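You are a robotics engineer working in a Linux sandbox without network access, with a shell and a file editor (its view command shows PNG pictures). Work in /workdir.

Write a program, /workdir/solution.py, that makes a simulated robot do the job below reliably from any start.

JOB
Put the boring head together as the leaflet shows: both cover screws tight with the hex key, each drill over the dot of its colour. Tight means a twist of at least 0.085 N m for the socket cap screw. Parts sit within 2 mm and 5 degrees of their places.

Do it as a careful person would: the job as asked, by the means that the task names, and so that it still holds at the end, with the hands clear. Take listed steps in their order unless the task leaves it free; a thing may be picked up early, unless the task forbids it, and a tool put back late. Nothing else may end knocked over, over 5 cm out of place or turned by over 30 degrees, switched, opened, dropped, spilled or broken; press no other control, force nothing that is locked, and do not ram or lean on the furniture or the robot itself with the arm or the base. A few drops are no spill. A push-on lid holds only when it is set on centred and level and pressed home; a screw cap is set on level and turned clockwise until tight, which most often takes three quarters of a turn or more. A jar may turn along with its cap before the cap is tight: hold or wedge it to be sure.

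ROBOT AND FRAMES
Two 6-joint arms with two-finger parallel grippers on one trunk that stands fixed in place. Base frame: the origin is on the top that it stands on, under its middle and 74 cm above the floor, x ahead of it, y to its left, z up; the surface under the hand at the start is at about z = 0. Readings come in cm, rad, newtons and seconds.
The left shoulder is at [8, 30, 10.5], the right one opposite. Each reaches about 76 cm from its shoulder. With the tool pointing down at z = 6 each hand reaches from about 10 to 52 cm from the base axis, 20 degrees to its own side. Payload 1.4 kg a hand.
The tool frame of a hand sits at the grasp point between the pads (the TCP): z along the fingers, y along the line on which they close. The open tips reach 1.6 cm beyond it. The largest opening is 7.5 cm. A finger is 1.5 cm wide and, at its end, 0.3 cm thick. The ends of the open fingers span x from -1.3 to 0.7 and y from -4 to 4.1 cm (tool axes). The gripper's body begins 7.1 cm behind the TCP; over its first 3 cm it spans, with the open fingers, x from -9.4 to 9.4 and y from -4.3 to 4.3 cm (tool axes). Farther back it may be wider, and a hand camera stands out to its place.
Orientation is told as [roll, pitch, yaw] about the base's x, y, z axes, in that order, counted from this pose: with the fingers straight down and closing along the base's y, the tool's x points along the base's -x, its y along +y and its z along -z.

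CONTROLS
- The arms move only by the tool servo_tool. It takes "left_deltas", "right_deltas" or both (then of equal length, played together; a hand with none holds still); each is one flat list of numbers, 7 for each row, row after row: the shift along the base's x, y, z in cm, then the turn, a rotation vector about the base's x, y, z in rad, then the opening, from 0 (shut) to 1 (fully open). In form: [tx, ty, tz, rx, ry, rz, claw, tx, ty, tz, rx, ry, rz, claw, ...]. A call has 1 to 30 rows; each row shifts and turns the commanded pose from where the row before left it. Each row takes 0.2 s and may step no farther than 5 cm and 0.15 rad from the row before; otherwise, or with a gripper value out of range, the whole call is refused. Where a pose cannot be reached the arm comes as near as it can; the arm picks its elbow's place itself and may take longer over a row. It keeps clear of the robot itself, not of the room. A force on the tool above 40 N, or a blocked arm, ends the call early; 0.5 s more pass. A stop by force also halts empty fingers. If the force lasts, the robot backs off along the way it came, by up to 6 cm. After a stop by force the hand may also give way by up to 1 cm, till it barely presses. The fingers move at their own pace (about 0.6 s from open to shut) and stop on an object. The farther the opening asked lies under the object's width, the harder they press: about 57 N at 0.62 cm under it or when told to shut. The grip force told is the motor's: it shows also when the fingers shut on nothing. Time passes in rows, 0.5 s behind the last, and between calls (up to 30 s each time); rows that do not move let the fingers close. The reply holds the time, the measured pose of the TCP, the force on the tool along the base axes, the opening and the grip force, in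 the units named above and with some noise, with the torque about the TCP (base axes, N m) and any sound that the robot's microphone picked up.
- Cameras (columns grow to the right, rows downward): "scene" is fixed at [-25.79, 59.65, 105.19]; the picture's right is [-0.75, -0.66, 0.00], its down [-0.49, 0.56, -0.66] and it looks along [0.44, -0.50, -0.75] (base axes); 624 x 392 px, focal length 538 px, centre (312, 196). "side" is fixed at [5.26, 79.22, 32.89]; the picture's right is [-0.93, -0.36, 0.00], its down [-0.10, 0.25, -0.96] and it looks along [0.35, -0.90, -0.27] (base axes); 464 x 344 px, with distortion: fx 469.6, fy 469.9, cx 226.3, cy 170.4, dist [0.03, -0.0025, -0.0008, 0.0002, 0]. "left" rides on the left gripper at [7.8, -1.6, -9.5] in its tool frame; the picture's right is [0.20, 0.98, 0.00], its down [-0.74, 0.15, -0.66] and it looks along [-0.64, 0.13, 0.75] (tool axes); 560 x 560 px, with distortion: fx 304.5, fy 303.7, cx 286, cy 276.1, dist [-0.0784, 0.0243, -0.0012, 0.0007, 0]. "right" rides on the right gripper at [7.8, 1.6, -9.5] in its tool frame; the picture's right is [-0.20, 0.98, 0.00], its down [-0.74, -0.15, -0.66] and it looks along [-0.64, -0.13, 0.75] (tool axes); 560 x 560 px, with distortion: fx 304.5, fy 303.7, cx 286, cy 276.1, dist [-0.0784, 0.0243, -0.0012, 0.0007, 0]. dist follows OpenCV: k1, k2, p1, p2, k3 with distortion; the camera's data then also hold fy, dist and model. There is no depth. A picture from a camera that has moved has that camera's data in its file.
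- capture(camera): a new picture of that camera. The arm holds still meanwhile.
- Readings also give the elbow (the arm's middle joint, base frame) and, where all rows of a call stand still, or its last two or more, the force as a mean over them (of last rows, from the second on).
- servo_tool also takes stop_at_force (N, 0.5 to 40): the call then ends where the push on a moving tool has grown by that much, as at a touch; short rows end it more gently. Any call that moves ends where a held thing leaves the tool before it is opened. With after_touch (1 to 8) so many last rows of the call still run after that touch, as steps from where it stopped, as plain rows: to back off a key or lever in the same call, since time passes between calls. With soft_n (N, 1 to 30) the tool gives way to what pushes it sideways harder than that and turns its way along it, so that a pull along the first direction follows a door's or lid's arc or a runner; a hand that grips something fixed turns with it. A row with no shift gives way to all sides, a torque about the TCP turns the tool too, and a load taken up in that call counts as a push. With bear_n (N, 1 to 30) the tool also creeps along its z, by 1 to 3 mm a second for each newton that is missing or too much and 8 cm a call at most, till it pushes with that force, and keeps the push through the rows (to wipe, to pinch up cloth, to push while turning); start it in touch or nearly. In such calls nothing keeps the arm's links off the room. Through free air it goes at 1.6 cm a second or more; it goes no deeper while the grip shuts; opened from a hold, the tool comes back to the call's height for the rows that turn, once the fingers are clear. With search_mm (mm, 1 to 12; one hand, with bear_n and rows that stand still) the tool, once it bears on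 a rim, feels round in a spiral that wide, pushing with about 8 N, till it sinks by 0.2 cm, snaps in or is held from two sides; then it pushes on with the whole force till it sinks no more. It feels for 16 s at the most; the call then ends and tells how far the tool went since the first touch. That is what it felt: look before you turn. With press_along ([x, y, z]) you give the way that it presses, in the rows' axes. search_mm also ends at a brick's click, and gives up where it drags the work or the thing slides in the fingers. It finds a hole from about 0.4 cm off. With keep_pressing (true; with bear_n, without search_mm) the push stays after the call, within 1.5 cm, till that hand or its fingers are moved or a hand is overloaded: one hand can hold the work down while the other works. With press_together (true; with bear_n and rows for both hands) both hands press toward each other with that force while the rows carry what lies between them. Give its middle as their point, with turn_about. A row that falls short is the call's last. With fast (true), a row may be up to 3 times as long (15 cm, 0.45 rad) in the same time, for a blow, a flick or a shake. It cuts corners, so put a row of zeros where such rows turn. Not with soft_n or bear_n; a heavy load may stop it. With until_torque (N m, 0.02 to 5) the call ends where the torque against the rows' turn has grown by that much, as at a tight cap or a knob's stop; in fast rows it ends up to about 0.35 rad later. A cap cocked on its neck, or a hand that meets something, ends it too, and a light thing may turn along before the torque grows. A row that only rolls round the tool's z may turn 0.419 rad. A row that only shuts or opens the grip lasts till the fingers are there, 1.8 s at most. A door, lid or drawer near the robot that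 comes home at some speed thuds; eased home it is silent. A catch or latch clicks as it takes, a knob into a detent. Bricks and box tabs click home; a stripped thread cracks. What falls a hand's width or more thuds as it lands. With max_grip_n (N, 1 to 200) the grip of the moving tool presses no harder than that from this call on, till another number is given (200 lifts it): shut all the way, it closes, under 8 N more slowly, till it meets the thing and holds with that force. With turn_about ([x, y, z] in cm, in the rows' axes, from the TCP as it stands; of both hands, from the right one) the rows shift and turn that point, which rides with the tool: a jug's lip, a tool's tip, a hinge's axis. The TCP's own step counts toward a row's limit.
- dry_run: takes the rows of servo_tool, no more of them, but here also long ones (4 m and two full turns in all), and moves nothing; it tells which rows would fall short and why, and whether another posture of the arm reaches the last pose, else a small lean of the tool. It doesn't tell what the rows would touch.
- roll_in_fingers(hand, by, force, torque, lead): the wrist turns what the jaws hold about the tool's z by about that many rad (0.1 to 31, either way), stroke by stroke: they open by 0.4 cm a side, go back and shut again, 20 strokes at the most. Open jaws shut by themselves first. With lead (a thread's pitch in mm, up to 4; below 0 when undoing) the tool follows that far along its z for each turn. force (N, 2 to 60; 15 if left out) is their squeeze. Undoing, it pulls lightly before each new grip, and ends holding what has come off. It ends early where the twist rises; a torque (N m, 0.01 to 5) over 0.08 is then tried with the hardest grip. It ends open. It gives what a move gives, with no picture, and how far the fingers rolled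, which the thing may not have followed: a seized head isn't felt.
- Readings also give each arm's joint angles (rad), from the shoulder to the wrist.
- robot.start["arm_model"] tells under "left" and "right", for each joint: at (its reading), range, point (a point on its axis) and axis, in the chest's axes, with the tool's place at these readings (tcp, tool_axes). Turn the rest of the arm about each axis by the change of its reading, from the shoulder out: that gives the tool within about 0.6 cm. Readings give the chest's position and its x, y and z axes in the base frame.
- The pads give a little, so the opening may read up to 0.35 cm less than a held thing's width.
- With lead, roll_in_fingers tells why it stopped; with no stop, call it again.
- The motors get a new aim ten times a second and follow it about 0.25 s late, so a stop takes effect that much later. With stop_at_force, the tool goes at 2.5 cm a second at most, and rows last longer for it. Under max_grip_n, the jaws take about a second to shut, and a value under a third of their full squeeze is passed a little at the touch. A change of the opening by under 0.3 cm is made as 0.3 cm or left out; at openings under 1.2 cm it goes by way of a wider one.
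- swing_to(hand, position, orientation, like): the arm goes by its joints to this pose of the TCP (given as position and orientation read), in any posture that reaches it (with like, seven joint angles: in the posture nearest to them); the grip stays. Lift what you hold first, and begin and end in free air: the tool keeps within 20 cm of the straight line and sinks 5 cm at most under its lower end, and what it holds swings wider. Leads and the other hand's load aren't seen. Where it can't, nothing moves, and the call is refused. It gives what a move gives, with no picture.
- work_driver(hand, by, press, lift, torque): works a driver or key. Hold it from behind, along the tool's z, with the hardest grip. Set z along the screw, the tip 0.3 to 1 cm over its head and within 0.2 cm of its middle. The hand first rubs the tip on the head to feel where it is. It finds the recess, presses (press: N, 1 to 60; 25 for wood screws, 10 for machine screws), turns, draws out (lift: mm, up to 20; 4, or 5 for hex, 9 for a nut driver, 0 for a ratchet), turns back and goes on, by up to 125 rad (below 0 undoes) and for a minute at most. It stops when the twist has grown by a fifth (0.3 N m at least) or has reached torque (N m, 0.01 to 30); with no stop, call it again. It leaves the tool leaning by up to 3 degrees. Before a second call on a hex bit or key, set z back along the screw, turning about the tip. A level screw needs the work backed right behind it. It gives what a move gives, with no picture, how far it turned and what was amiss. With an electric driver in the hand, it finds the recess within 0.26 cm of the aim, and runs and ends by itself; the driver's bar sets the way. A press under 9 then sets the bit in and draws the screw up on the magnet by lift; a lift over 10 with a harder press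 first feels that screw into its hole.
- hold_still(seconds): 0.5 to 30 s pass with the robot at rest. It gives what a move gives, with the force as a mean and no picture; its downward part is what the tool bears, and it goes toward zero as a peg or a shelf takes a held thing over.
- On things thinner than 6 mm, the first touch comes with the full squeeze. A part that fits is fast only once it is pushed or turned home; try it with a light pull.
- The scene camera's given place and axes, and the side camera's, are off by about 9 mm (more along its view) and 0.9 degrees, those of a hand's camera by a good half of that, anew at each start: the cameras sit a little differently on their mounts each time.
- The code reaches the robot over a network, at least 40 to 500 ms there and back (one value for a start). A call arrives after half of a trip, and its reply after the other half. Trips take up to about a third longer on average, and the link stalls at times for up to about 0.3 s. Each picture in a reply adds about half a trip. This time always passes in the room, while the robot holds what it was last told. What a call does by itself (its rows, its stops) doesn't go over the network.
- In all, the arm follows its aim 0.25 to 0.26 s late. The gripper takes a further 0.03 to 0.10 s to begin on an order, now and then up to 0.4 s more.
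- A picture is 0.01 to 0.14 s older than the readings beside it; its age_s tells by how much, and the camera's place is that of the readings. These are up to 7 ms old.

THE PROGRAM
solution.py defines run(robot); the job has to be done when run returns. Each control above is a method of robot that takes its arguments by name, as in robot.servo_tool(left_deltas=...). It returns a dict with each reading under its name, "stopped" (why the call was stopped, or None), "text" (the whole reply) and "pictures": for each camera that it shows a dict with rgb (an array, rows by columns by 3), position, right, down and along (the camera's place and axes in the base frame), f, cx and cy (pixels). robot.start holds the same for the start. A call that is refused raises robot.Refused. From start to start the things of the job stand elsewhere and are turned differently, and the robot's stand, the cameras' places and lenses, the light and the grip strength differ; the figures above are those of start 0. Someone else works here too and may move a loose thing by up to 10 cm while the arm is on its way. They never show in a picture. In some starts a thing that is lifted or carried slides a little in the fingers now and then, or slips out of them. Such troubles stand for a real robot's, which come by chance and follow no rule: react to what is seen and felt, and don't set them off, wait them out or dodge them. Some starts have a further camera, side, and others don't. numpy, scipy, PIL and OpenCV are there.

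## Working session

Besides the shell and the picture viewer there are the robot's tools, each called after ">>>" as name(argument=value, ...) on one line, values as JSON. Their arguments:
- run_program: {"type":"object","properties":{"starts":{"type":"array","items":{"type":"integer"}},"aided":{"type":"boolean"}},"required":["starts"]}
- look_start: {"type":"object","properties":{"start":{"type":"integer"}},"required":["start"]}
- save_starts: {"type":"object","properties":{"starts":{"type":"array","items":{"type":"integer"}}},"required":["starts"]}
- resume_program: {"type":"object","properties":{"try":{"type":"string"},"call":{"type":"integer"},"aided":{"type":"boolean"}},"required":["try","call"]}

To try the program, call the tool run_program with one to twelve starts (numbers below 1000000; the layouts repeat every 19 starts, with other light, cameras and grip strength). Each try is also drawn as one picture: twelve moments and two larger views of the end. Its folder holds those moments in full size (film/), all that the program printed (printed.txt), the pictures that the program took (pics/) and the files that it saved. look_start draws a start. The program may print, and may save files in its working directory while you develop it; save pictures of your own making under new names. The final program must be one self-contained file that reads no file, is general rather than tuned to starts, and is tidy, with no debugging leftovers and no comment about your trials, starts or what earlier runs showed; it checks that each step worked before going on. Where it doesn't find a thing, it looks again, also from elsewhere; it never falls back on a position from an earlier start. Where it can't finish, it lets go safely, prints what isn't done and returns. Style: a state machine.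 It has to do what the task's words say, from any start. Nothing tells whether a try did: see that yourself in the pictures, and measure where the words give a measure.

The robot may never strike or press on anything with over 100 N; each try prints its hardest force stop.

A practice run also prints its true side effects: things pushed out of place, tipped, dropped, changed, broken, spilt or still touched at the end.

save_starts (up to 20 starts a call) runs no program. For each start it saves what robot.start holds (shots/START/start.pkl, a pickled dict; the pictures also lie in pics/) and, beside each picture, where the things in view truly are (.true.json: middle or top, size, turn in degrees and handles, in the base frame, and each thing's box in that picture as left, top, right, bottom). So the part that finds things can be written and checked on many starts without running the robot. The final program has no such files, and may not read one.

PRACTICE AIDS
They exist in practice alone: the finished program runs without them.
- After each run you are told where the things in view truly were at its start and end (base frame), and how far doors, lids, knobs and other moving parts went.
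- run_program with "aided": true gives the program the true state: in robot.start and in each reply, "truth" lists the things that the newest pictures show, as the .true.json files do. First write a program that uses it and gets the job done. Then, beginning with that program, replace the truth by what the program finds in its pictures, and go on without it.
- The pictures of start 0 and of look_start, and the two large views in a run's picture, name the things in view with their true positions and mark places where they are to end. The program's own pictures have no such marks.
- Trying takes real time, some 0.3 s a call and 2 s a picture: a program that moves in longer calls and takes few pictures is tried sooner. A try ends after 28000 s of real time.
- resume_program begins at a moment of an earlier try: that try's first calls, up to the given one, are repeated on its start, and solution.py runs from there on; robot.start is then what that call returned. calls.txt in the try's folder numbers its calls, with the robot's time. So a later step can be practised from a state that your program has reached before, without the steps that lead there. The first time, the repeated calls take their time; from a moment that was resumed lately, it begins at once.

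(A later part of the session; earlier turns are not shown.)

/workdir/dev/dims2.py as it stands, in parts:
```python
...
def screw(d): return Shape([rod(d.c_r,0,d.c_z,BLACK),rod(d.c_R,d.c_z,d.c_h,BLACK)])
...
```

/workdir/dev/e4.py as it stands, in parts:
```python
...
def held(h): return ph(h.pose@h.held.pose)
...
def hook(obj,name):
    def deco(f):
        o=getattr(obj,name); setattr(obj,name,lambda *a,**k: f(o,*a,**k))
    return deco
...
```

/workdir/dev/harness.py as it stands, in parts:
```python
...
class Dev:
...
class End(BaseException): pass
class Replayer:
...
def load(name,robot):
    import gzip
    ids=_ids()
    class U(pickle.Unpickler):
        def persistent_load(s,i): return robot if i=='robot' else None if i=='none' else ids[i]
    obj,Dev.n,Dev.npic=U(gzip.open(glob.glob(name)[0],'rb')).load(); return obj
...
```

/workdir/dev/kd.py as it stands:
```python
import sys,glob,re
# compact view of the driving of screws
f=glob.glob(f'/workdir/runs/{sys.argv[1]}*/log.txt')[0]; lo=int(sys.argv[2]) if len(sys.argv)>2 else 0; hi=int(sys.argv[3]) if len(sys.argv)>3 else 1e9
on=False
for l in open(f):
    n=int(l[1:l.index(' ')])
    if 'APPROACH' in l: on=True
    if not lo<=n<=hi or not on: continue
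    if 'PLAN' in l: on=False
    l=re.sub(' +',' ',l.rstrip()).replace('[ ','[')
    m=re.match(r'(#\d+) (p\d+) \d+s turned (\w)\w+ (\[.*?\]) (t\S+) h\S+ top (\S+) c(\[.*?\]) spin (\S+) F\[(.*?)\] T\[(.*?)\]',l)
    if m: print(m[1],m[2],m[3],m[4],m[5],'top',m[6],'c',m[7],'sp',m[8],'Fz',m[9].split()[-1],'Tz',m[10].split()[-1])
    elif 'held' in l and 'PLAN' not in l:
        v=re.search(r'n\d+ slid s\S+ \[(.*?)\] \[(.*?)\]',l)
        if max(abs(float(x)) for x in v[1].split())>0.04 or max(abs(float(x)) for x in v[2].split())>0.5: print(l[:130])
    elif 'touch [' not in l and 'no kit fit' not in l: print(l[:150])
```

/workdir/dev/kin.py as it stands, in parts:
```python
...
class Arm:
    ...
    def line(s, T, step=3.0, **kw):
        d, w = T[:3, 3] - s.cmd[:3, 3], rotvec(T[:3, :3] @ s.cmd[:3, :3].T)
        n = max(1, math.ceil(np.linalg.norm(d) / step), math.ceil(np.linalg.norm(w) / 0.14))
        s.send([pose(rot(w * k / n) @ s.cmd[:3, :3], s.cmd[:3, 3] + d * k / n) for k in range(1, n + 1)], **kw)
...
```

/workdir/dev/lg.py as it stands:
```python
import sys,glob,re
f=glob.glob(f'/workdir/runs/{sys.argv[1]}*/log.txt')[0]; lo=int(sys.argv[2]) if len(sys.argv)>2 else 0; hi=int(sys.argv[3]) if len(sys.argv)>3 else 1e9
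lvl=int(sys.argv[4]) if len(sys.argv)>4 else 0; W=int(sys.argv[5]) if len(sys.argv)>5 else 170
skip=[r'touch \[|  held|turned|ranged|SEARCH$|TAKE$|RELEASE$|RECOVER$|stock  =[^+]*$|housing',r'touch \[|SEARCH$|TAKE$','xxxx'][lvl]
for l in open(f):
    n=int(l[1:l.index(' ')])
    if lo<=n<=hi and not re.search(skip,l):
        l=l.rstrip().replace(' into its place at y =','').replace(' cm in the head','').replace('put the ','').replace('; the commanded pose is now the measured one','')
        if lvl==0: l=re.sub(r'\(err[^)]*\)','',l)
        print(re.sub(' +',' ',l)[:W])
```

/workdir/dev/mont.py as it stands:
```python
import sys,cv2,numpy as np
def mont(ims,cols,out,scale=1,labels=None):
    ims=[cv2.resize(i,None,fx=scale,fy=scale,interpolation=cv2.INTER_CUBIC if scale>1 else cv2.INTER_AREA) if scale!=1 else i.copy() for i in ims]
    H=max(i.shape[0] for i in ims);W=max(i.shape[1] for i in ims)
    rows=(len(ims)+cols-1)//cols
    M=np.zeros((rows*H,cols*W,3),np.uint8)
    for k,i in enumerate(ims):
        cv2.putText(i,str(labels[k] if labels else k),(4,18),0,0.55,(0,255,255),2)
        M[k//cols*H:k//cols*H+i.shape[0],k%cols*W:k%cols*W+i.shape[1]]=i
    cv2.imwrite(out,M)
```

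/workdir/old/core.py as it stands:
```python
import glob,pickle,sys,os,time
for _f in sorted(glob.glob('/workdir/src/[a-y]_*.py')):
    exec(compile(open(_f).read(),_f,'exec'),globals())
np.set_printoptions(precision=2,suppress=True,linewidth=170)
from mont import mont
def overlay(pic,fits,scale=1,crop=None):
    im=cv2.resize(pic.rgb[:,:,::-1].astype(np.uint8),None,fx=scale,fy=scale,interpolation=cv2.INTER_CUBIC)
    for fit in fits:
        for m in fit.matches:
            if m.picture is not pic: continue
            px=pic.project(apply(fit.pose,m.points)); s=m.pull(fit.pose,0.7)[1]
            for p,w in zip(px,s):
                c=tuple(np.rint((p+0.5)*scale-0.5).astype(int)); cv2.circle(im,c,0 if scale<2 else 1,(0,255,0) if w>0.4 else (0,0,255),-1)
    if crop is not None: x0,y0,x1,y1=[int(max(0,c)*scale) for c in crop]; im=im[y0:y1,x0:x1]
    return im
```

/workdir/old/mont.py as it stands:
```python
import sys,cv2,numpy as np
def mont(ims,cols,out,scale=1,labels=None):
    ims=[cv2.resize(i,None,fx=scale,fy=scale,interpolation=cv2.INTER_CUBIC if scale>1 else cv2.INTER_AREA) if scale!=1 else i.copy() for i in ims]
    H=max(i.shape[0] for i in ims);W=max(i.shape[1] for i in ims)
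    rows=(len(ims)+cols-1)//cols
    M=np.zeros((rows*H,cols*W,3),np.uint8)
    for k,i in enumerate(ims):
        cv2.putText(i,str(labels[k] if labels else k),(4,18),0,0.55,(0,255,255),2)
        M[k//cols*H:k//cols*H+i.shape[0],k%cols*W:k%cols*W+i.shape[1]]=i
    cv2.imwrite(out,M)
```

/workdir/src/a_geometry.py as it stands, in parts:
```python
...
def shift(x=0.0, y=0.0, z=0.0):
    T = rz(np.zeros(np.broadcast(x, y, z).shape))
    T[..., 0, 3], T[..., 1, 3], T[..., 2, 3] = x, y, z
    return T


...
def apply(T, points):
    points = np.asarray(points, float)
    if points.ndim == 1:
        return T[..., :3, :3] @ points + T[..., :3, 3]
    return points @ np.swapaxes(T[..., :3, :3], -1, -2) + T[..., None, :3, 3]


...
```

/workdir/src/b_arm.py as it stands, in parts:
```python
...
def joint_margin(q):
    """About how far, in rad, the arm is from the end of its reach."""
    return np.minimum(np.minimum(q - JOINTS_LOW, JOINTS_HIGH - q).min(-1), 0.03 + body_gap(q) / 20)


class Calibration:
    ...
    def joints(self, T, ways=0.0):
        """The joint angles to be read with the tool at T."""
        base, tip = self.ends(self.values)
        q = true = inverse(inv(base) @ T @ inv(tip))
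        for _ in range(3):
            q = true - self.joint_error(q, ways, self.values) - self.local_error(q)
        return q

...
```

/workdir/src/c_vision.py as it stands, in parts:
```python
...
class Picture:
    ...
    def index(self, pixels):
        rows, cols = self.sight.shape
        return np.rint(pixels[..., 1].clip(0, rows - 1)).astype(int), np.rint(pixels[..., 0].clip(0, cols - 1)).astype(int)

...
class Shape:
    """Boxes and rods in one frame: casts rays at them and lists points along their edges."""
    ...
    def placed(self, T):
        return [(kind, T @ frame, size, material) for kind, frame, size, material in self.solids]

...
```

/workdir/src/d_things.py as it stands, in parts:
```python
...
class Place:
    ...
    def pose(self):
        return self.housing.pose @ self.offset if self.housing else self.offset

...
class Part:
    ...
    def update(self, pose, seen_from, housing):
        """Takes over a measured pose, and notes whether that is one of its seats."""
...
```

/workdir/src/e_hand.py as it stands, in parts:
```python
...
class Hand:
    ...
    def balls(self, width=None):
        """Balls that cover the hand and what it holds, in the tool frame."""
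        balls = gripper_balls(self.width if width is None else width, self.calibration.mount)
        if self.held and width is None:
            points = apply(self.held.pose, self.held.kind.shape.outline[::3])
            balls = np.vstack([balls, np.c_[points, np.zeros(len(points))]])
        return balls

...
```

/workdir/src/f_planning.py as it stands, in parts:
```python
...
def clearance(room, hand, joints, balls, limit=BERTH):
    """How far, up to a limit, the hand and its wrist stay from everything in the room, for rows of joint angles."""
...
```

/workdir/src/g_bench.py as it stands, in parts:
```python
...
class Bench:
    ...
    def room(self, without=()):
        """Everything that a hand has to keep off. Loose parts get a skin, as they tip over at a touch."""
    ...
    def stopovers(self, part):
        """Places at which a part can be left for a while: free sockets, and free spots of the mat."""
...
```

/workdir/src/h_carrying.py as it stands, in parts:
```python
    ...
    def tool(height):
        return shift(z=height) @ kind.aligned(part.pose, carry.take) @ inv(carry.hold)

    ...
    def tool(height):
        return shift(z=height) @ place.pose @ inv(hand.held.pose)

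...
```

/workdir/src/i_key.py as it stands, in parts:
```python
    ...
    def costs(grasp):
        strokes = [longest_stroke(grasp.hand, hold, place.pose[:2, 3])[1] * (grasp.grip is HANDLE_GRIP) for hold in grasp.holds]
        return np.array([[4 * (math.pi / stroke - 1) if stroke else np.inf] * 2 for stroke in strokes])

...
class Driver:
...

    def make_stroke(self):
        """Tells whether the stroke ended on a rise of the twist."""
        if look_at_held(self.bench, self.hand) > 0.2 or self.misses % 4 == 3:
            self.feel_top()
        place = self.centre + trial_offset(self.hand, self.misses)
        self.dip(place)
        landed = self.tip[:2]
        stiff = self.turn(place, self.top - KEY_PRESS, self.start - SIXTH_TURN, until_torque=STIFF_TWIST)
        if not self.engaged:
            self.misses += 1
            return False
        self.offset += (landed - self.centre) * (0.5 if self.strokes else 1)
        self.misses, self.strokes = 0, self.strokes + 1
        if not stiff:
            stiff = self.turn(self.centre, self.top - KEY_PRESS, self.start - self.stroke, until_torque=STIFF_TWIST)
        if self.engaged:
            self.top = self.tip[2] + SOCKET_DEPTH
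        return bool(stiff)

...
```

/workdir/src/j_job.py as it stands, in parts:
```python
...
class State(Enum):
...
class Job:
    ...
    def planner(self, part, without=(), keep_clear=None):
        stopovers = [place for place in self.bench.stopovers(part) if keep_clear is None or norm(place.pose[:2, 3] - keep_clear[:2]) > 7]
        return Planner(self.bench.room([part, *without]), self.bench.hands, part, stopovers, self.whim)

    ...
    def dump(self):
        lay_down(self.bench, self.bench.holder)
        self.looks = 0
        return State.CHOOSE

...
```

```bash
cd /workdir/dev; rm -rf ../old/src_032; cp -r ../src ../old/src_032; cat > dips.py <<'EOF'
from e4 import *
import re
Dev.draw=False; Dev.verbose=0; Dev.limit=1e9
rows=[]; cur={}
@hook(Hand,'settle')
def _(o,h,*a,**k):
    o(h,*a,**k)
    if h.held: cur['hover']=(h.pose@h.held.pose)[:3,3]
@hook(Driver,'dip')
def _(o,d,place):
    o(d,place); cur.update(place=place,landed=d.tip,turns=[])
@hook(Driver,'turn')
def _(o,d,*a,**k):
    s=o(d,*a,**k)
    if k: cur['turns'].append(d.tip)
    return s
@hook(Driver,'make_stroke')
def _(o,d):
    n=d.strokes; m=d.misses; r=o(d); view=(d.tool(d.centre,6,d.start)@d.hand.calibration.mount)[:3,2]
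    rows.append(dict(run=run,n=Dev.n,hand=d.hand.name,seat=d.screw.seat.pose[:3,3],hit=d.strokes>n,strokes=n,misses=m,top=d.top,view=view,**cur)); return r
for run in sys.argv[2:]:
    lines=open(f'/workdir/runs/{run}/log.txt').read().split('\n')
    first=next(int(l[1:l.index(' ')]) for l in lines if 'PLAN tighten' in l)
    last=next((int(l[1:l.index(' ')]) for l in lines if 'PLAN' in l and 'drill' in l.split('|')[0]),1e9)
    R=Replayer(run,first); j=load(f'/workdir/runs/{run}/s/{first}.pkl',R); Dev.out='/tmp/o'; os.makedirs(Dev.out,exist_ok=True)
    oc=j.choose
    def choose():
        if Dev.n>=last: raise End('done')
        return oc()
    Job_choose=choose
    st=State.CHOOSE
    try:
        while True:
            if st is State.CHOOSE and Dev.n>=last: break
            try: st=getattr(j,st.name.lower())()
            except Trouble: j.setbacks+=1; st=State.RECOVER
            if st is State.DONE: break
    except End as e: print(run,e)
pickle.dump(rows,open(sys.argv[1],'wb'))
EOF
(python dips.py /tmp/d1.pkl 032_start60 032_start61 032_start62 032_start70 032_start72 > /tmp/d1.txt 2>&1 &); python dips.py /tmp/d2.pkl 032_start75 032_start76 032_start77 032_start78; sleep 15; cat /tmp/d1.txt; ls -la /tmp/d?.pkl
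```

```text
Setback: there is no way to grip the key.
Setback: there is no way to grip the key.
Setback: there is no way to grip the key.
Setback: there is no way to grip the key.
Setback: there is no way to grip the key.
Setback: there is no way to grip the key.
Setback: there is no way to grip the key.
Setback: there is no way to grip the key.
Setback: there is no way to grip the key.
Setback: there is no way to grip the key.
Setback: there is no way to grip the key.
Setback: there is no way to grip the key.
Setback: there is no way to grip the key.
Setback: there is no way to grip the key.
Setback: there is no way to grip the key.
Setback: there is no way to grip the key.
Setback: there is no way to grip the key.
Setback: there is no way to grip the key.
Setback: there is no way to grip the key.
Setback: there is no way to grip the key.
Setback: there is no way to grip the key.
Setback: there is no way to grip the key.
Setback: there is no way to grip the key.
Setback: there is no way to grip the key.
Setback: there is no way to grip the key.
Setback: there is no way to grip the key.
Not done: tighten the screw at y = 11.2 cm in the head.
Not done: put the red drill into its place at y = 8.0 cm in the head.
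Not done: put the black drill into its place at y = 4.8 cm in the head.
Not done: put the red drill into its place at y = 1.6 cm in the head.
Not done: put the black drill into its place at y = -1.6 cm in the head.
Not done: put the red drill into its place at y = -4.8 cm in the head.
Not done: put the black drill into its place at y = -8.0 cm in the head.
Not done: put the index pin into its place at y = -14.4 cm in the head.
Not done: put the key back into its block.
Not done: tighten the screw at y = 11.2 cm in the head.
Not done: put the red drill into its place at y = 8.0 cm in the head.
Not done: put the black drill into its place at y = 4.8 cm in the head.
Not done: put the red drill into its place at y = 1.6 cm in the head.
Not done: put the black drill into its place at y = -1.6 cm in the head.
Not done: put the red drill into its place at y = -4.8 cm in the head.
Not done: put the black drill into its place at y = -8.0 cm in the head.
Not done: put the index pin into its place at y = -14.4 cm in the head.
Not done: put the key back into its block.
-rw-r--r-- 1 agent agent 82595 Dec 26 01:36 /tmp/d1.pkl
-rw-r--r-- 1 agent agent 77393 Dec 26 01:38 /tmp/d2.pkl
```

```bash
cd /workdir/dev; cat > /tmp/a.py <<'EOF'
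from core import *
R=pickle.load(open('/tmp/d1.pkl','rb'))+pickle.load(open('/tmp/d2.pkl','rb'))
from collections import defaultdict
G=defaultdict(list)
for r in R:
    if r['top']>5.3: G[(r['run'][-2:],r['hand'][0],int(np.sign(r['seat'][1])))].append(r)
for k,g in G.items():
    a=math.atan2(g[0]['view'][1],g[0]['view'][0]); M=rz(-a)[:2,:2]
    hit=np.array([r['hit'] for r in g]); hv=np.array([M@(r['hover'][:2]-r['seat'][:2]) for r in g]); la=np.array([M@(r['landed'][:2]-r['seat'][:2]) for r in g]); tu=np.array([M@(r['turns'][0][:2]-r['seat'][:2]) for r in g])
    direct=np.array([r['landed'][2]-r['top']<-0.22 for r in g])
    print(k,f'view {math.degrees(a):.0f}',''.join('D' if h and d else 'o' if h else '.' for h,d in zip(hit,direct)),'| hit hover',hv[hit].mean(0) if hit.any() else '','landed',la[hit].mean(0) if hit.any() else '',la[hit].std(0) if hit.any() else '','turned',tu[hit].mean(0) if hit.any() else '','| miss landed',la[~hit].mean(0) if (~hit).any() else '')
im=np.full((700,1400,3),255,np.uint8)
for j,key in enumerate(('hover','landed')):
  cv2.line(im,(350+700*j,0),(350+700*j,700),(200,200,200)); cv2.line(im,(700*j,350),(700*j+700,350),(200,200,200))
  for rr in (0.1,0.2,0.3): cv2.circle(im,(350+700*j,350),int(rr*1000),(200,200,200))
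  for k,g in G.items():
    a=math.atan2(g[0]['view'][1],g[0]['view'][0]); M=rz(-a)[:2,:2]
    for r in g:
        p=M@(r[key][:2]-r['seat'][:2])*1000
        c=(0,160,0) if r['hit'] and r['landed'][2]-r['top']<-0.22 else (255,120,0) if r['hit'] else (0,0,255) if r['strokes'] else (200,0,200)
        cv2.circle(im,(int(350+700*j+p[0]),int(350-p[1])),4,c,-1)
cv2.imwrite('/workdir/v/k.png',im)
EOF
PYTHONPATH=$PYTHONPATH:. python /tmp/a.py
```

```text
('60', 'r', -1) view 118 ......oDDDDDDDDD | hit hover [0.1  0.06] landed [0.11 0.05] [0.04 0.02] turned [ 0.12 -0.03] | miss landed [-0.02  0.08]
('60', 'l', 1) view 77 ...oDDoDDDDDDD | hit hover [ 0.11 -0.05] landed [ 0.13 -0.05] [0.05 0.02] turned [ 0.09 -0.2 ] | miss landed [-0.01  0.07]
('61', 'r', -1) view 95 oDDDDo.D.DDDD | hit hover [0.01 0.06] landed [0.01 0.06] [0.04 0.05] turned [ 0.03 -0.02] | miss landed [-0.07  0.2 ]
('61', 'r', 1) view 133 oDD.DDDDDDDD.o | hit hover [0.05 0.07] landed [0.07 0.08] [0.03 0.04] turned [ 0.1  -0.05] | miss landed [0.06 0.11]
('62', 'r', -1) view 111 .....oDDDDDDDDD | hit hover [0.11 0.01] landed [0.08 0.02] [0.03 0.02] turned [ 0.09 -0.03] | miss landed [0.03 0.04]
('62', 'l', 1) view 68 DD.DDDDD.D.o.oo | hit hover [0.02 0.04] landed [0.03 0.03] [0.04 0.06] turned [ 0.03 -0.03] | miss landed [0.04 0.12]
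('70', 'l', -1) view -78 oDDDDDDooDDDDDDDDDDDDDD.DDDDDDDD...oDDDDDDD.DD | hit hover [0.06 0.01] landed [0.08 0.01] [0.11 0.1 ] turned [-0.04  0.1 ] | miss landed [-0.05 -0.03]
('70', 'l', 1) view 84 oDDDDDDDDDD...D | hit hover [ 0.12 -0.02] landed [ 0.13 -0.04] [0.04 0.02] turned [ 0.13 -0.21] | miss landed [0.09 0.08]
('72', 'r', -1) view 126 D.DDDDDDD.DDD | hit hover [0.01 0.02] landed [0.05 0.01] [0.06 0.02] turned [ 0.08 -0.01] | miss landed [0.05 0.03]
('72', 'l', 1) view 83 oDDD.DDDD.DDD | hit hover [ 0.1  -0.03] landed [ 0.11 -0.04] [0.03 0.02] turned [ 0.09 -0.11] | miss landed [0.14 0.11]
('75', 'r', -1) view 126 DooDDDDDDDDD | hit hover [ 0.08 -0.04] landed [ 0.13 -0.  ] [0.06 0.03] turned [ 0.16 -0.14] | miss landed 
('75', 'l', 1) view 69 ............ | hit hover  landed   turned  | miss landed [0.03 0.08]
('76', 'r', -1) view 103 oDDDDDDDDDDo | hit hover [0.   0.03] landed [0.02 0.03] [0.06 0.04] turned [ 0.07 -0.02] | miss landed 
('76', 'l', 1) view 69 ....DDoDDDDD.D.o | hit hover [ 0.09 -0.03] landed [ 0.07 -0.04] [0.05 0.05] turned [ 0.04 -0.12] | miss landed [0.   0.09]
('77', 'r', -1) view 111 ..oDDDDDDDDDD | hit hover [0.04 0.  ] landed [ 0.05 -0.01] [0.04 0.03] turned [ 0.11 -0.06] | miss landed [-0.08  0.01]
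('77', 'l', 1) view 83 .DDDDDDDDDDD.o | hit hover [ 0.05 -0.02] landed [ 0.06 -0.06] [0.03 0.03] turned [ 0.04 -0.11] | miss landed [0.04 0.02]
('78', 'r', -1) view 111 DDD..D..DDD.DDD | hit hover [0.06 0.05] landed [0.08 0.03] [0.04 0.02] turned [ 0.07 -0.02] | miss landed [0.05 0.14]
('78', 'l', 1) view 76 .DDDDD.DoD.o....o.... | hit hover [0.08 0.02] landed [0.07 0.01] [0.04 0.09] turned [ 0.09 -0.17] | miss landed [0.07 0.12]
```

View /workdir/v/k.png

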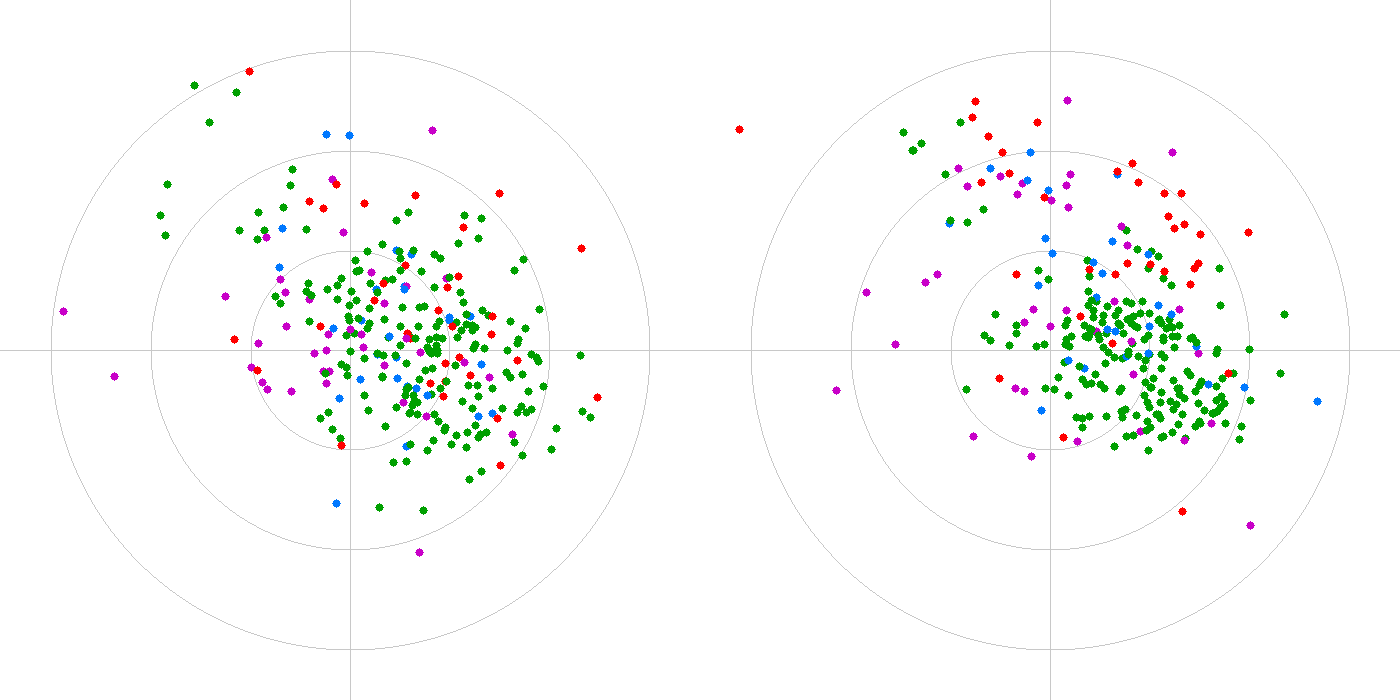

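```bash
cd /workdir/dev; python lg.py 032_start75 1170 1420 1 210 2>/dev/null | grep -v -E "turned|ranged|no kit fit" | grep -v "held True firm s0.[678].*slid s0.[678]" | head -30; echo; python lg.py 032_start78 1310 1460 1 210 2>/dev/null | grep -v -E "turned|ranged|no kit fit"| grep -v "held True firm s0.[678].*slid s0.[678]" | head -20; echo;  python lg.py 032_start70 1170 1300 1 210 2>/dev/null | grep -v -E "turned|ranged|no kit fit|torque"| head -30
```

```text
#1186 p198 1445s TROUBLE stroke the key does not drive the screw home
#1186 p198 1445s RECOVER
#1189 p199 1447s DUMP
#1210 p200 1472s stock +key[-21. -24.3 0.6]t89(no truth)
#1210 p200 1472s push key[-21. -24.3 0.6]t89 left [-22.28 -23.62 2.48] t154.2 h-90 [5.5 0. 0. ] -1.952171897164901
#1210 p200 1472s NUDGE
#1213 p200 1479s !! servo_tool None ["left hand out of reach, approached as far as the arm can: row 2 (row 2: the arm would meet the robot's body; short by 0.8 cm and 0.017 rad)"]
#1215 p201 1480s !! servo_tool None ["left hand out of reach, approached as far as the arm can: row 1 (row 1: the arm would meet the robot's body; short by 0.4 cm and 0.0 rad)"]
#1217 p201 1482s !! servo_tool None ["left hand out of reach, approached as far as the arm can: row 1 (row 1: the arm would meet the robot's body; short by 1.6 cm and 0.0 rad)"]
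#1218 p201 1482s !! servo_tool None ["left hand out of reach, approached as far as the arm can: row 1 (row 1: the arm would meet the robot's body; short by 1.0 cm and 0.0 rad)"]
#1219 p201 1483s !! servo_tool None ["left hand out of reach, approached as far as the arm can: row 1 (row 1: the arm would meet the robot's body; short by 1.6 cm and 0.0 rad)"]
#1220 p201 1484s !! servo_tool None ["left hand out of reach, approached as far as the arm can: row 1 (row 1: the arm would meet the robot's body; short by 0.4 cm and 0.0 rad)"]
#1222 p201 1486s !! servo_tool None ["left hand out of reach, approached as far as the arm can: row 1 (row 1: the arm would meet the robot's body; short by 1.0 cm and 0.0 rad)"]
#1228 p203 1492s housing [0.29 0.07] -0.38 cover [0.4 0.1]
#1228 p203 1492s stock +key[-21. -24.4 0.6]t89(no truth)
#1231 p204 1496s push key[-20.9 -24.2 0.7]t88 left [-22.64 -24.27 2.14] t154.2 h-45 [5.08 2.1 0. ] -1.9007879678396649
#1231 p204 1496s NUDGE
#1234 p204 1502s !! servo_tool None ["left hand out of reach, approached as far as the arm can: row 2 (row 2: the arm would meet the robot's body; short by 1.3 cm and 0.017 rad)"]
#1236 p205 1503s !! servo_tool None ["left hand out of reach, approached as far as the arm can: row 1 (row 1: the arm would meet the robot's body; short by 0.6 cm and 0.017 rad)"]
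#1237 p205 1504s !! servo_tool None ["left hand out of reach, approached as far as the arm can: row 1 (row 1: the arm would meet the robot's body; short by 0.5 cm and 0.0 rad)"]
#1238 p205 1504s !! servo_tool None ["left hand out of reach, approached as far as the arm can: row 1 (row 1: the arm would meet the robot's body; short by 1.6 cm and 0.0 rad)"]
#1239 p205 1505s !! servo_tool None ["left hand out of reach, approached as far as the arm can: row 1 (row 1: the arm would meet the robot's body; short by 1.0 cm and 0.0 rad)"]
#1240 p205 1506s !! servo_tool None ["left hand out of reach, approached as far as the arm can: row 1 (row 1: the arm would meet the robot's body; short by 1.7 cm and 0.0 rad)"]
#1251 p207 1519s stock +key[-21. -24.4 0.6]t89(no truth)
#1254 p208 1523s push key[-20.9 -24.2 0.7]t88 left [-22.17 -23.55 2.15] t154.2 h-90 [5.5 0. 0. ] -2.3981042088918234
#1254 p208 1523s NUDGE
#1257 p208 1528s !! servo_tool None ["left hand out of reach, approached as far as the arm can: row 2 (row 2: the arm would meet the robot's body; short by 0.9 cm and 0.052 rad)"]
#1259 p209 1529s !! servo_tool None ["left hand out of reach, approached as far as the arm can: row 1 (row 1: the arm would meet the robot's body; short by 0.5 cm and 0.017 rad)"]
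#1260 p209 1530s !! servo_tool None ["left hand out of reach, approached as far as the arm can: row 1 (row 1: the arm would meet the robot's body; short by 0.4 cm and 0.017 rad)"]
#1261 p209 1531s !! servo_tool None ["left hand out of reach, approached as far as the arm can: row 1 (row 1: the arm would meet the robot's body; short by 1.5 cm and 0.0 rad)"]

#1356 p228 1817s TROUBLE stroke the key does not drive the screw home
#1356 p228 1817s RECOVER
#1359 p229 1819s DUMP
#1391 p232 1851s housing [0.13 0.02] -0.27 cover [0.2 0. ]

#1175 p207 1541s held True firm s0.77 n152 slid s0.77 [ 0. -0. 0.] [ 0. 0.1 -0. ] [0.16 11.37 5.82] t0.2 h29 (no truth)
#1181 p208 1546s held True firm s0.77 n153 slid s0.78 [0.01 0. 0.01] [ 0. 0.2 -0. ] [0.08 11.43 5.81] t0.5 h-18 (no truth)
#1192 p210 1555s held True firm s0.77 n126 slid s0.78 [-0. 0. -0.] [ 0. 0.1 -0. ] [1.12 11.30 4.84] t0.2 h162 (no truth)
#1206 p211 1570s held True firm s0.77 n149 slid s0.78 [-0. 0. 0.01] [-0. -0.3 -0. ] [0.14 11.42 5.96] t0.3 h-129 (no truth)
#1213 p212 1576s held True firm s0.77 n154 slid s0.77 [ 0. -0. 0.] [ 0. 0.1 -0. ] [0.06 11.42 5.83] t0.4 h18 (no truth)
#1219 p213 1585s held True firm s0.78 n152 slid s0.78 [0.01 0. 0.01] [ 0. 0.2 -0. ] [0.07 11.35 5.88] t0.1 h43 (no truth)
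#1227 p214 1594s held True firm s0.77 n154 slid s0.77 [-0.01 0. -0.01] [-0. -0.1 -0. ] [0.19 11.44 5.99] t0.2 h-151 (no truth)
#1236 p216 1601s held True firm s0.76 n129 slid s0.74 [0. 0. 0.01] [ 0. -0.1 -0. ] [1.06 11.30 4.84] t0.5 h179 (no truth)
#1247 p216 1612s PULL_TIGHT
#1254 p217 1617s DUMP
#1283 p219 1644s housing [0.27 0.13] 0.44 []
#1300 p224 1673s PLAN red drill 8.0 | red drill[ 2. -23.1 4. ]t0 l g4.4 lean-22 c0.3 @[0.21 8.13 5.30] t0.0 h0
```

```bash
cd /workdir/dev; cat > /tmp/a.py <<'EOF'
from e4 import *
Dev.draw=False
class R: start={}
for run,n in (('032_start75',1189),('032_start78',1359),('032_start70',1254)):
    j=load(f'/workdir/runs/{run}/s/{n}.pkl',R); b=j.bench; h=b.holder; T=h.held.pose
    print(run,h.name,'fumbles',j.fumbles,'hold lean',math.degrees(math.atan2(T[0,2],-T[2,2])),'handle',apply(T,UP*8.2),'yaw',ph(T))
    pl=j.planner(h.held); g=pl.grasps[-1]
    for st in pl.stopovers:
        tools=st.poses@inv(T); q=h.calibration.joints(shift(z=np.linspace(0,3.2,3))[:,None,None]@tools)
        m=joint_margin(q).min(0); k=m.argmax()
        c=clearance(Shape(pl.room.solids+KEY.shape.placed(st.poses[0])),h,q[0],h.balls(h.grip.opening),0.6)
        print('  ',st.poses[0][:2,3],'margin',m,'clear',c,st.costs(g))
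        if st is pl.stopovers[7]: break
EOF
PYTHONPATH=$PYTHONPATH:. python /tmp/a.py
```

```text
032_start75 left fumbles 2 hold lean -29.608257052592805 handle [-1.19 -0.23 -4.19] yaw [2.85 0.07 2.93] t150.3 h-176
   [ 10.5 -27. ] margin [[-0.21 -0.53]] clear [[-0.82 -1.8 ]] [[inf inf]]
   [ 10.5 -27. ] margin [[-0.21 -0.99]] clear [[-0.58 -1.53]] [[inf inf]]
   [ 10.5 -27. ] margin [[-0.21 -0.74]] clear [[-0.74 -1.43]] [[inf inf]]
   [ 10.5 -27. ] margin [[-0.22 -0.43]] clear [[-1.17 -1.25]] [[inf inf]]
   [ 10.5 -27. ] margin [[-0.22 -0.22]] clear [[-1.8  -1.32]] [[inf inf]]
   [ 10.5 -27. ] margin [[-0.31 -0.22]] clear [[-1.48 -0.46]] [[inf inf]]
   [-10.   1.] margin [[ 0.67 -0.6 ]] clear [[-1.12 -1.12]] [[inf inf]]
   [-10.   1.] margin [[ 0.5  -1.03]] clear [[-1.12 -1.12]] [[inf inf]]
032_start78 left fumbles 2 hold lean -27.798686846782665 handle [-1.28 -0.2  -4.14] yaw [2.55 0.10 3.11] t152.1 h-176
   [ 10.5 -27. ] margin [[-0.22 -0.51]] clear [[-0.64 -1.82]] [[inf inf]]
   [ 10.5 -27. ] margin [[-0.22 -0.98]] clear [[-0.49 -1.99]] [[inf inf]]
   [ 10.5 -27. ] margin [[-0.22 -0.74]] clear [[-0.54 -2.18]] [[inf inf]]
   [ 10.5 -27. ] margin [[-0.22 -0.45]] clear [[-1.06 -2.07]] [[inf inf]]
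   [ 10.5 -27. ] margin [[-0.22 -0.25]] clear [[-1.35 -1.51]] [[inf inf]]
   [ 10.5 -27. ] margin [[-0.27 -0.22]] clear [[-1.97 -1.29]] [[inf inf]]
   [-10.   1.] margin [[ 0.72 -0.5 ]] clear [[-1.03 -1.03]] [[inf inf]]
   [-10.   1.] margin [[ 0.65 -0.96]] clear [[-1.03 -1.03]] [[inf inf]]
032_start70 left fumbles 0 hold lean -36.59494432612462 handle [-1.56 -0.1  -3.92] yaw [3.33 0.02 2.66] t143.4 h-179
   [ 10.5 -27. ] margin [[-0.21 -0.63]] clear [[-0.93 -1.94]] [[inf inf]]
   [ 10.5 -27. ] margin [[-0.21 -0.98]] clear [[-1.41 -0.96]] [[inf inf]]
   [ 10.5 -27. ] margin [[-0.21 -0.79]] clear [[-1.45 -0.94]] [[inf inf]]
   [ 10.5 -27. ] margin [[-0.21 -0.58]] clear [[-1.2  -1.45]] [[inf inf]]
   [ 10.5 -27. ] margin [[-0.21 -0.32]] clear [[-2.19 -0.44]] [[inf inf]]
   [ 10.5 -27. ] margin [[-0.42 -0.21]] clear [[-1.26 -1.2 ]] [[inf inf]]
   [-10.   1.] margin [[ 0.49 -0.59]] clear [[-1.41 -1.41]] [[inf inf]]
   [-10.   1.] margin [[ 0.25 -0.97]] clear [[-1.41 -1.41]] [[inf inf]]
```

```bash
cd /workdir/dev; python kd.py 032_start70 1005 1255 | cut -c1-135 | head -60
```

```text
#1005 p185 F [0.29 11.42 5.11] t1.0 top 5.53 c [0.1 11.43] sp 1.83 Fz 12.4 Tz 0.06
#1006 p185 F [0.12 11.11 5.11] t0.8 top 5.53 c [0.1 11.44] sp -0.26 Fz 13.1 Tz 0.07
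#1014 p186 F [0.30 11.42 5.06] t1.0 top 5.48 c [0.1 11.44] sp 1.83 Fz 12.8 Tz 0.04
#1015 p186 F [0.09 11.09 5.04] t0.6 top 5.48 c [0.11 11.45] sp -0.26 Fz 10.1 Tz 0.03
#1023 p187 F [0.30 11.45 4.99] t0.8 top 5.48 c [0.11 11.45] sp 1.83 Fz 13.3 Tz -0.05
#1024 p187 F [0.10 11.10 5.01] t0.6 top 5.48 c [0.11 11.43] sp -0.26 Fz 10.6 Tz 0.09
#1030 p188 F [0.33 11.38 4.98] t0.6 top 5.38 c [0.11 11.43] sp 1.83 Fz 13. Tz 0.07
#1031 p188 F [0.12 11.17 4.96] t0.6 top 5.38 c [0.09 11.41] sp -0.26 Fz 6.9 Tz 0.06
#1039 p189 1406s !! servo_tool stopped in row 6 (left hand): the torque grew by the amount asked; the commanded pose is now the measure
#1039 p189 T [0.45 11.48 4.95] t1.3 top 5.33 c [0.09 11.41] sp 2.20 Fz 0.7 Tz 0.01
#1042 p190 1409s held True firm s0.82 n166 slid s0.82 [-0.03 -0. -0.02] [-0.2 0.6 -0. ] [-0.01 11.18 5.93] t1.2 h63 (no truth)
#1047 p190 1415s !! servo_tool stopped in row 7 (left hand): the torque grew by the amount asked; the commanded pose is now the measure
#1047 p190 T [0.46 11.50 4.98] t1.4 top 5.33 c [0.09 11.41] sp 2.16 Fz 1. Tz -0.03
#1055 p191 F [0.53 11.22 5.19] t1.4 top 5.33 c [0.09 11.41] sp 1.83 Fz 17.2 Tz 0.18
#1058 p192 1428s held True firm s0.81 n178 slid s0.82 [-0.03 0. -0.02] [-0. 0.7 -0. ] [0.05 11.22 6.04] t1.1 h82 (no truth)
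#1069 p194 1437s ranged [-0.05 -0.17 0.15] [0. 0.2 -0.1] s0.79 (no truth)
#1078 p194 1448s !! servo_tool stopped in row 7 (left hand): the torque grew by the amount asked; the commanded pose is now the measure
#1078 p194 T [0.65 11.58 5.01] t1.7 top 5.25 c [0.09 11.41] sp 2.13 Fz 0.3 Tz 0.01
#1081 p195 1450s held True firm s0.69 n186 slid s0.82 [-0.14 -0. 0.03] [-0.2 3.8 0.3] [-0.08 10.97 5.86] t4.3 h70 (no truth)
#1091 p197 1459s ranged [-0.05 -0.12 0.12] [-0.2 0.2 -0.1] s0.82 (no truth)
#1102 p197 F [1.24 11.38 4.98] t2.3 top 5.28 c [0.09 11.41] sp 1.83 Fz 9.2 Tz 0.12
#1105 p198 1474s held True firm s0.64 n170 slid s0.81 [-0.21 -0.02 -0.31] [-0.2 9.6 0.1] [-0.33 10.04 6.36] t10.1 h74 (no truth)
#1115 p200 1482s held True firm s0.71 n144 slid s0.84 [-0.05 0. -0.08] [0.5 7.4 0.1] [0.85 10.87 4.79] t5.9 h79 (no truth)
#1115 p200 1482s ranged [-0.25 -1.09 0.2 ] [-6.7 1.5 -0.4] s0.83 (no truth)
#1125 p200 1494s !! servo_tool stopped in row 8 (left hand): the torque grew by the amount asked; the commanded pose is now the measure
#1125 p200 T [0.71 11.61 4.72] t1.6 top 5.09 c [0.09 11.41] sp 2.07 Fz 0.1 Tz -0.07
#1132 p201 1502s !! servo_tool stopped in row 8 (left hand): the torque grew by the amount asked; the commanded pose is now the measure
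#1132 p201 T [0.76 11.54 4.72] t1.6 top 5.09 c [0.09 11.41] sp 1.97 Fz -0.3 Tz -0.06
#1145 p204 1513s ranged [-0.1 -0.55 0.37] [-1.1 0.1 0.1] s0.76 (no truth)
#1156 p204 1523s !! servo_tool stopped in row 2 (left hand): the torque grew by the amount asked; the commanded pose is now the measure
#1156 p204 T [0.15 11.47 5.17] t1.2 top 5.29 c [0.09 11.41] sp 2.86 Fz -2.3 Tz -0.04
#1164 p205 F [0.48 12.04 4.75] t1.7 top 5.29 c [0.09 11.41] sp 1.83 Fz 7.4 Tz 0.08
#1172 p206 1540s !! servo_tool stopped in row 2 (left hand): the torque grew by the amount asked; the commanded pose is now the measure
#1172 p206 T [0.13 11.40 5.09] t1.4 top 5.29 c [0.09 11.41] sp 2.86 Fz -0.2 Tz -0.03
#1178 p207 1545s !! servo_tool stopped in row 3 (left hand): the torque grew by the amount asked; the commanded pose is now the measure
#1178 p207 T [0.21 11.42 5.08] t0.9 top 5.29 c [0.09 11.41] sp 2.73 Fz 0.9 Tz -0.04
#1192 p210 1555s ranged [-0.01 -0.04 0.02] [-0.1 0. 0. ] s0.76 (no truth)
#1203 p210 F [0.17 12.07 4.79] t1.6 top 5.29 c [0.09 11.41] sp 1.83 Fz 8. Tz -0.02
#1210 p211 1575s !! servo_tool stopped in row 4 (left hand): the torque grew by the amount asked; the commanded pose is now the measure
#1210 p211 T [0.26 11.43 5.11] t1.5 top 5.29 c [0.09 11.41] sp 2.61 Fz 0.3 Tz -0.03
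#1216 p212 F [0.60 11.98 4.77] t2.0 top 5.29 c [0.09 11.41] sp 1.83 Fz 6.3 Tz 0.05
#1224 p213 F [0.01 11.71 5.10] t1.0 top 5.29 c [0.09 11.41] sp 1.83 Fz 18.3 Tz 0.02
#1236 p216 1601s ranged [0. 0. -0.] [0.1 -0.1 0. ] s0.75 (no truth)
#1247 p216 1612s !! servo_tool stopped in row 5 (left hand): the torque grew by the amount asked; the commanded pose is now the measure
#1247 p216 T [0.30 11.46 5.06] t1.3 top 5.30 c [0.09 11.41] sp 2.57 Fz 0.6 Tz -0.02
#1247 p216 1612s PULL_TIGHT
#1249 p216 F [0.25 11.52 5.00] t0.8 top 5.43 c [0.13 11.44] sp 2.49 Fz 14. Tz 0.63
#1250 p216 F [0.24 11.49 5.00] t1.1 top 5.43 c [0.13 11.44] sp 2.41 Fz 14.5 Tz 0.64
#1251 p216 F [0.25 11.37 5.10] t0.3 top 5.43 c [0.13 11.44] sp 2.51 Fz 4. Tz -0.11
#1254 p217 1617s DUMP
```

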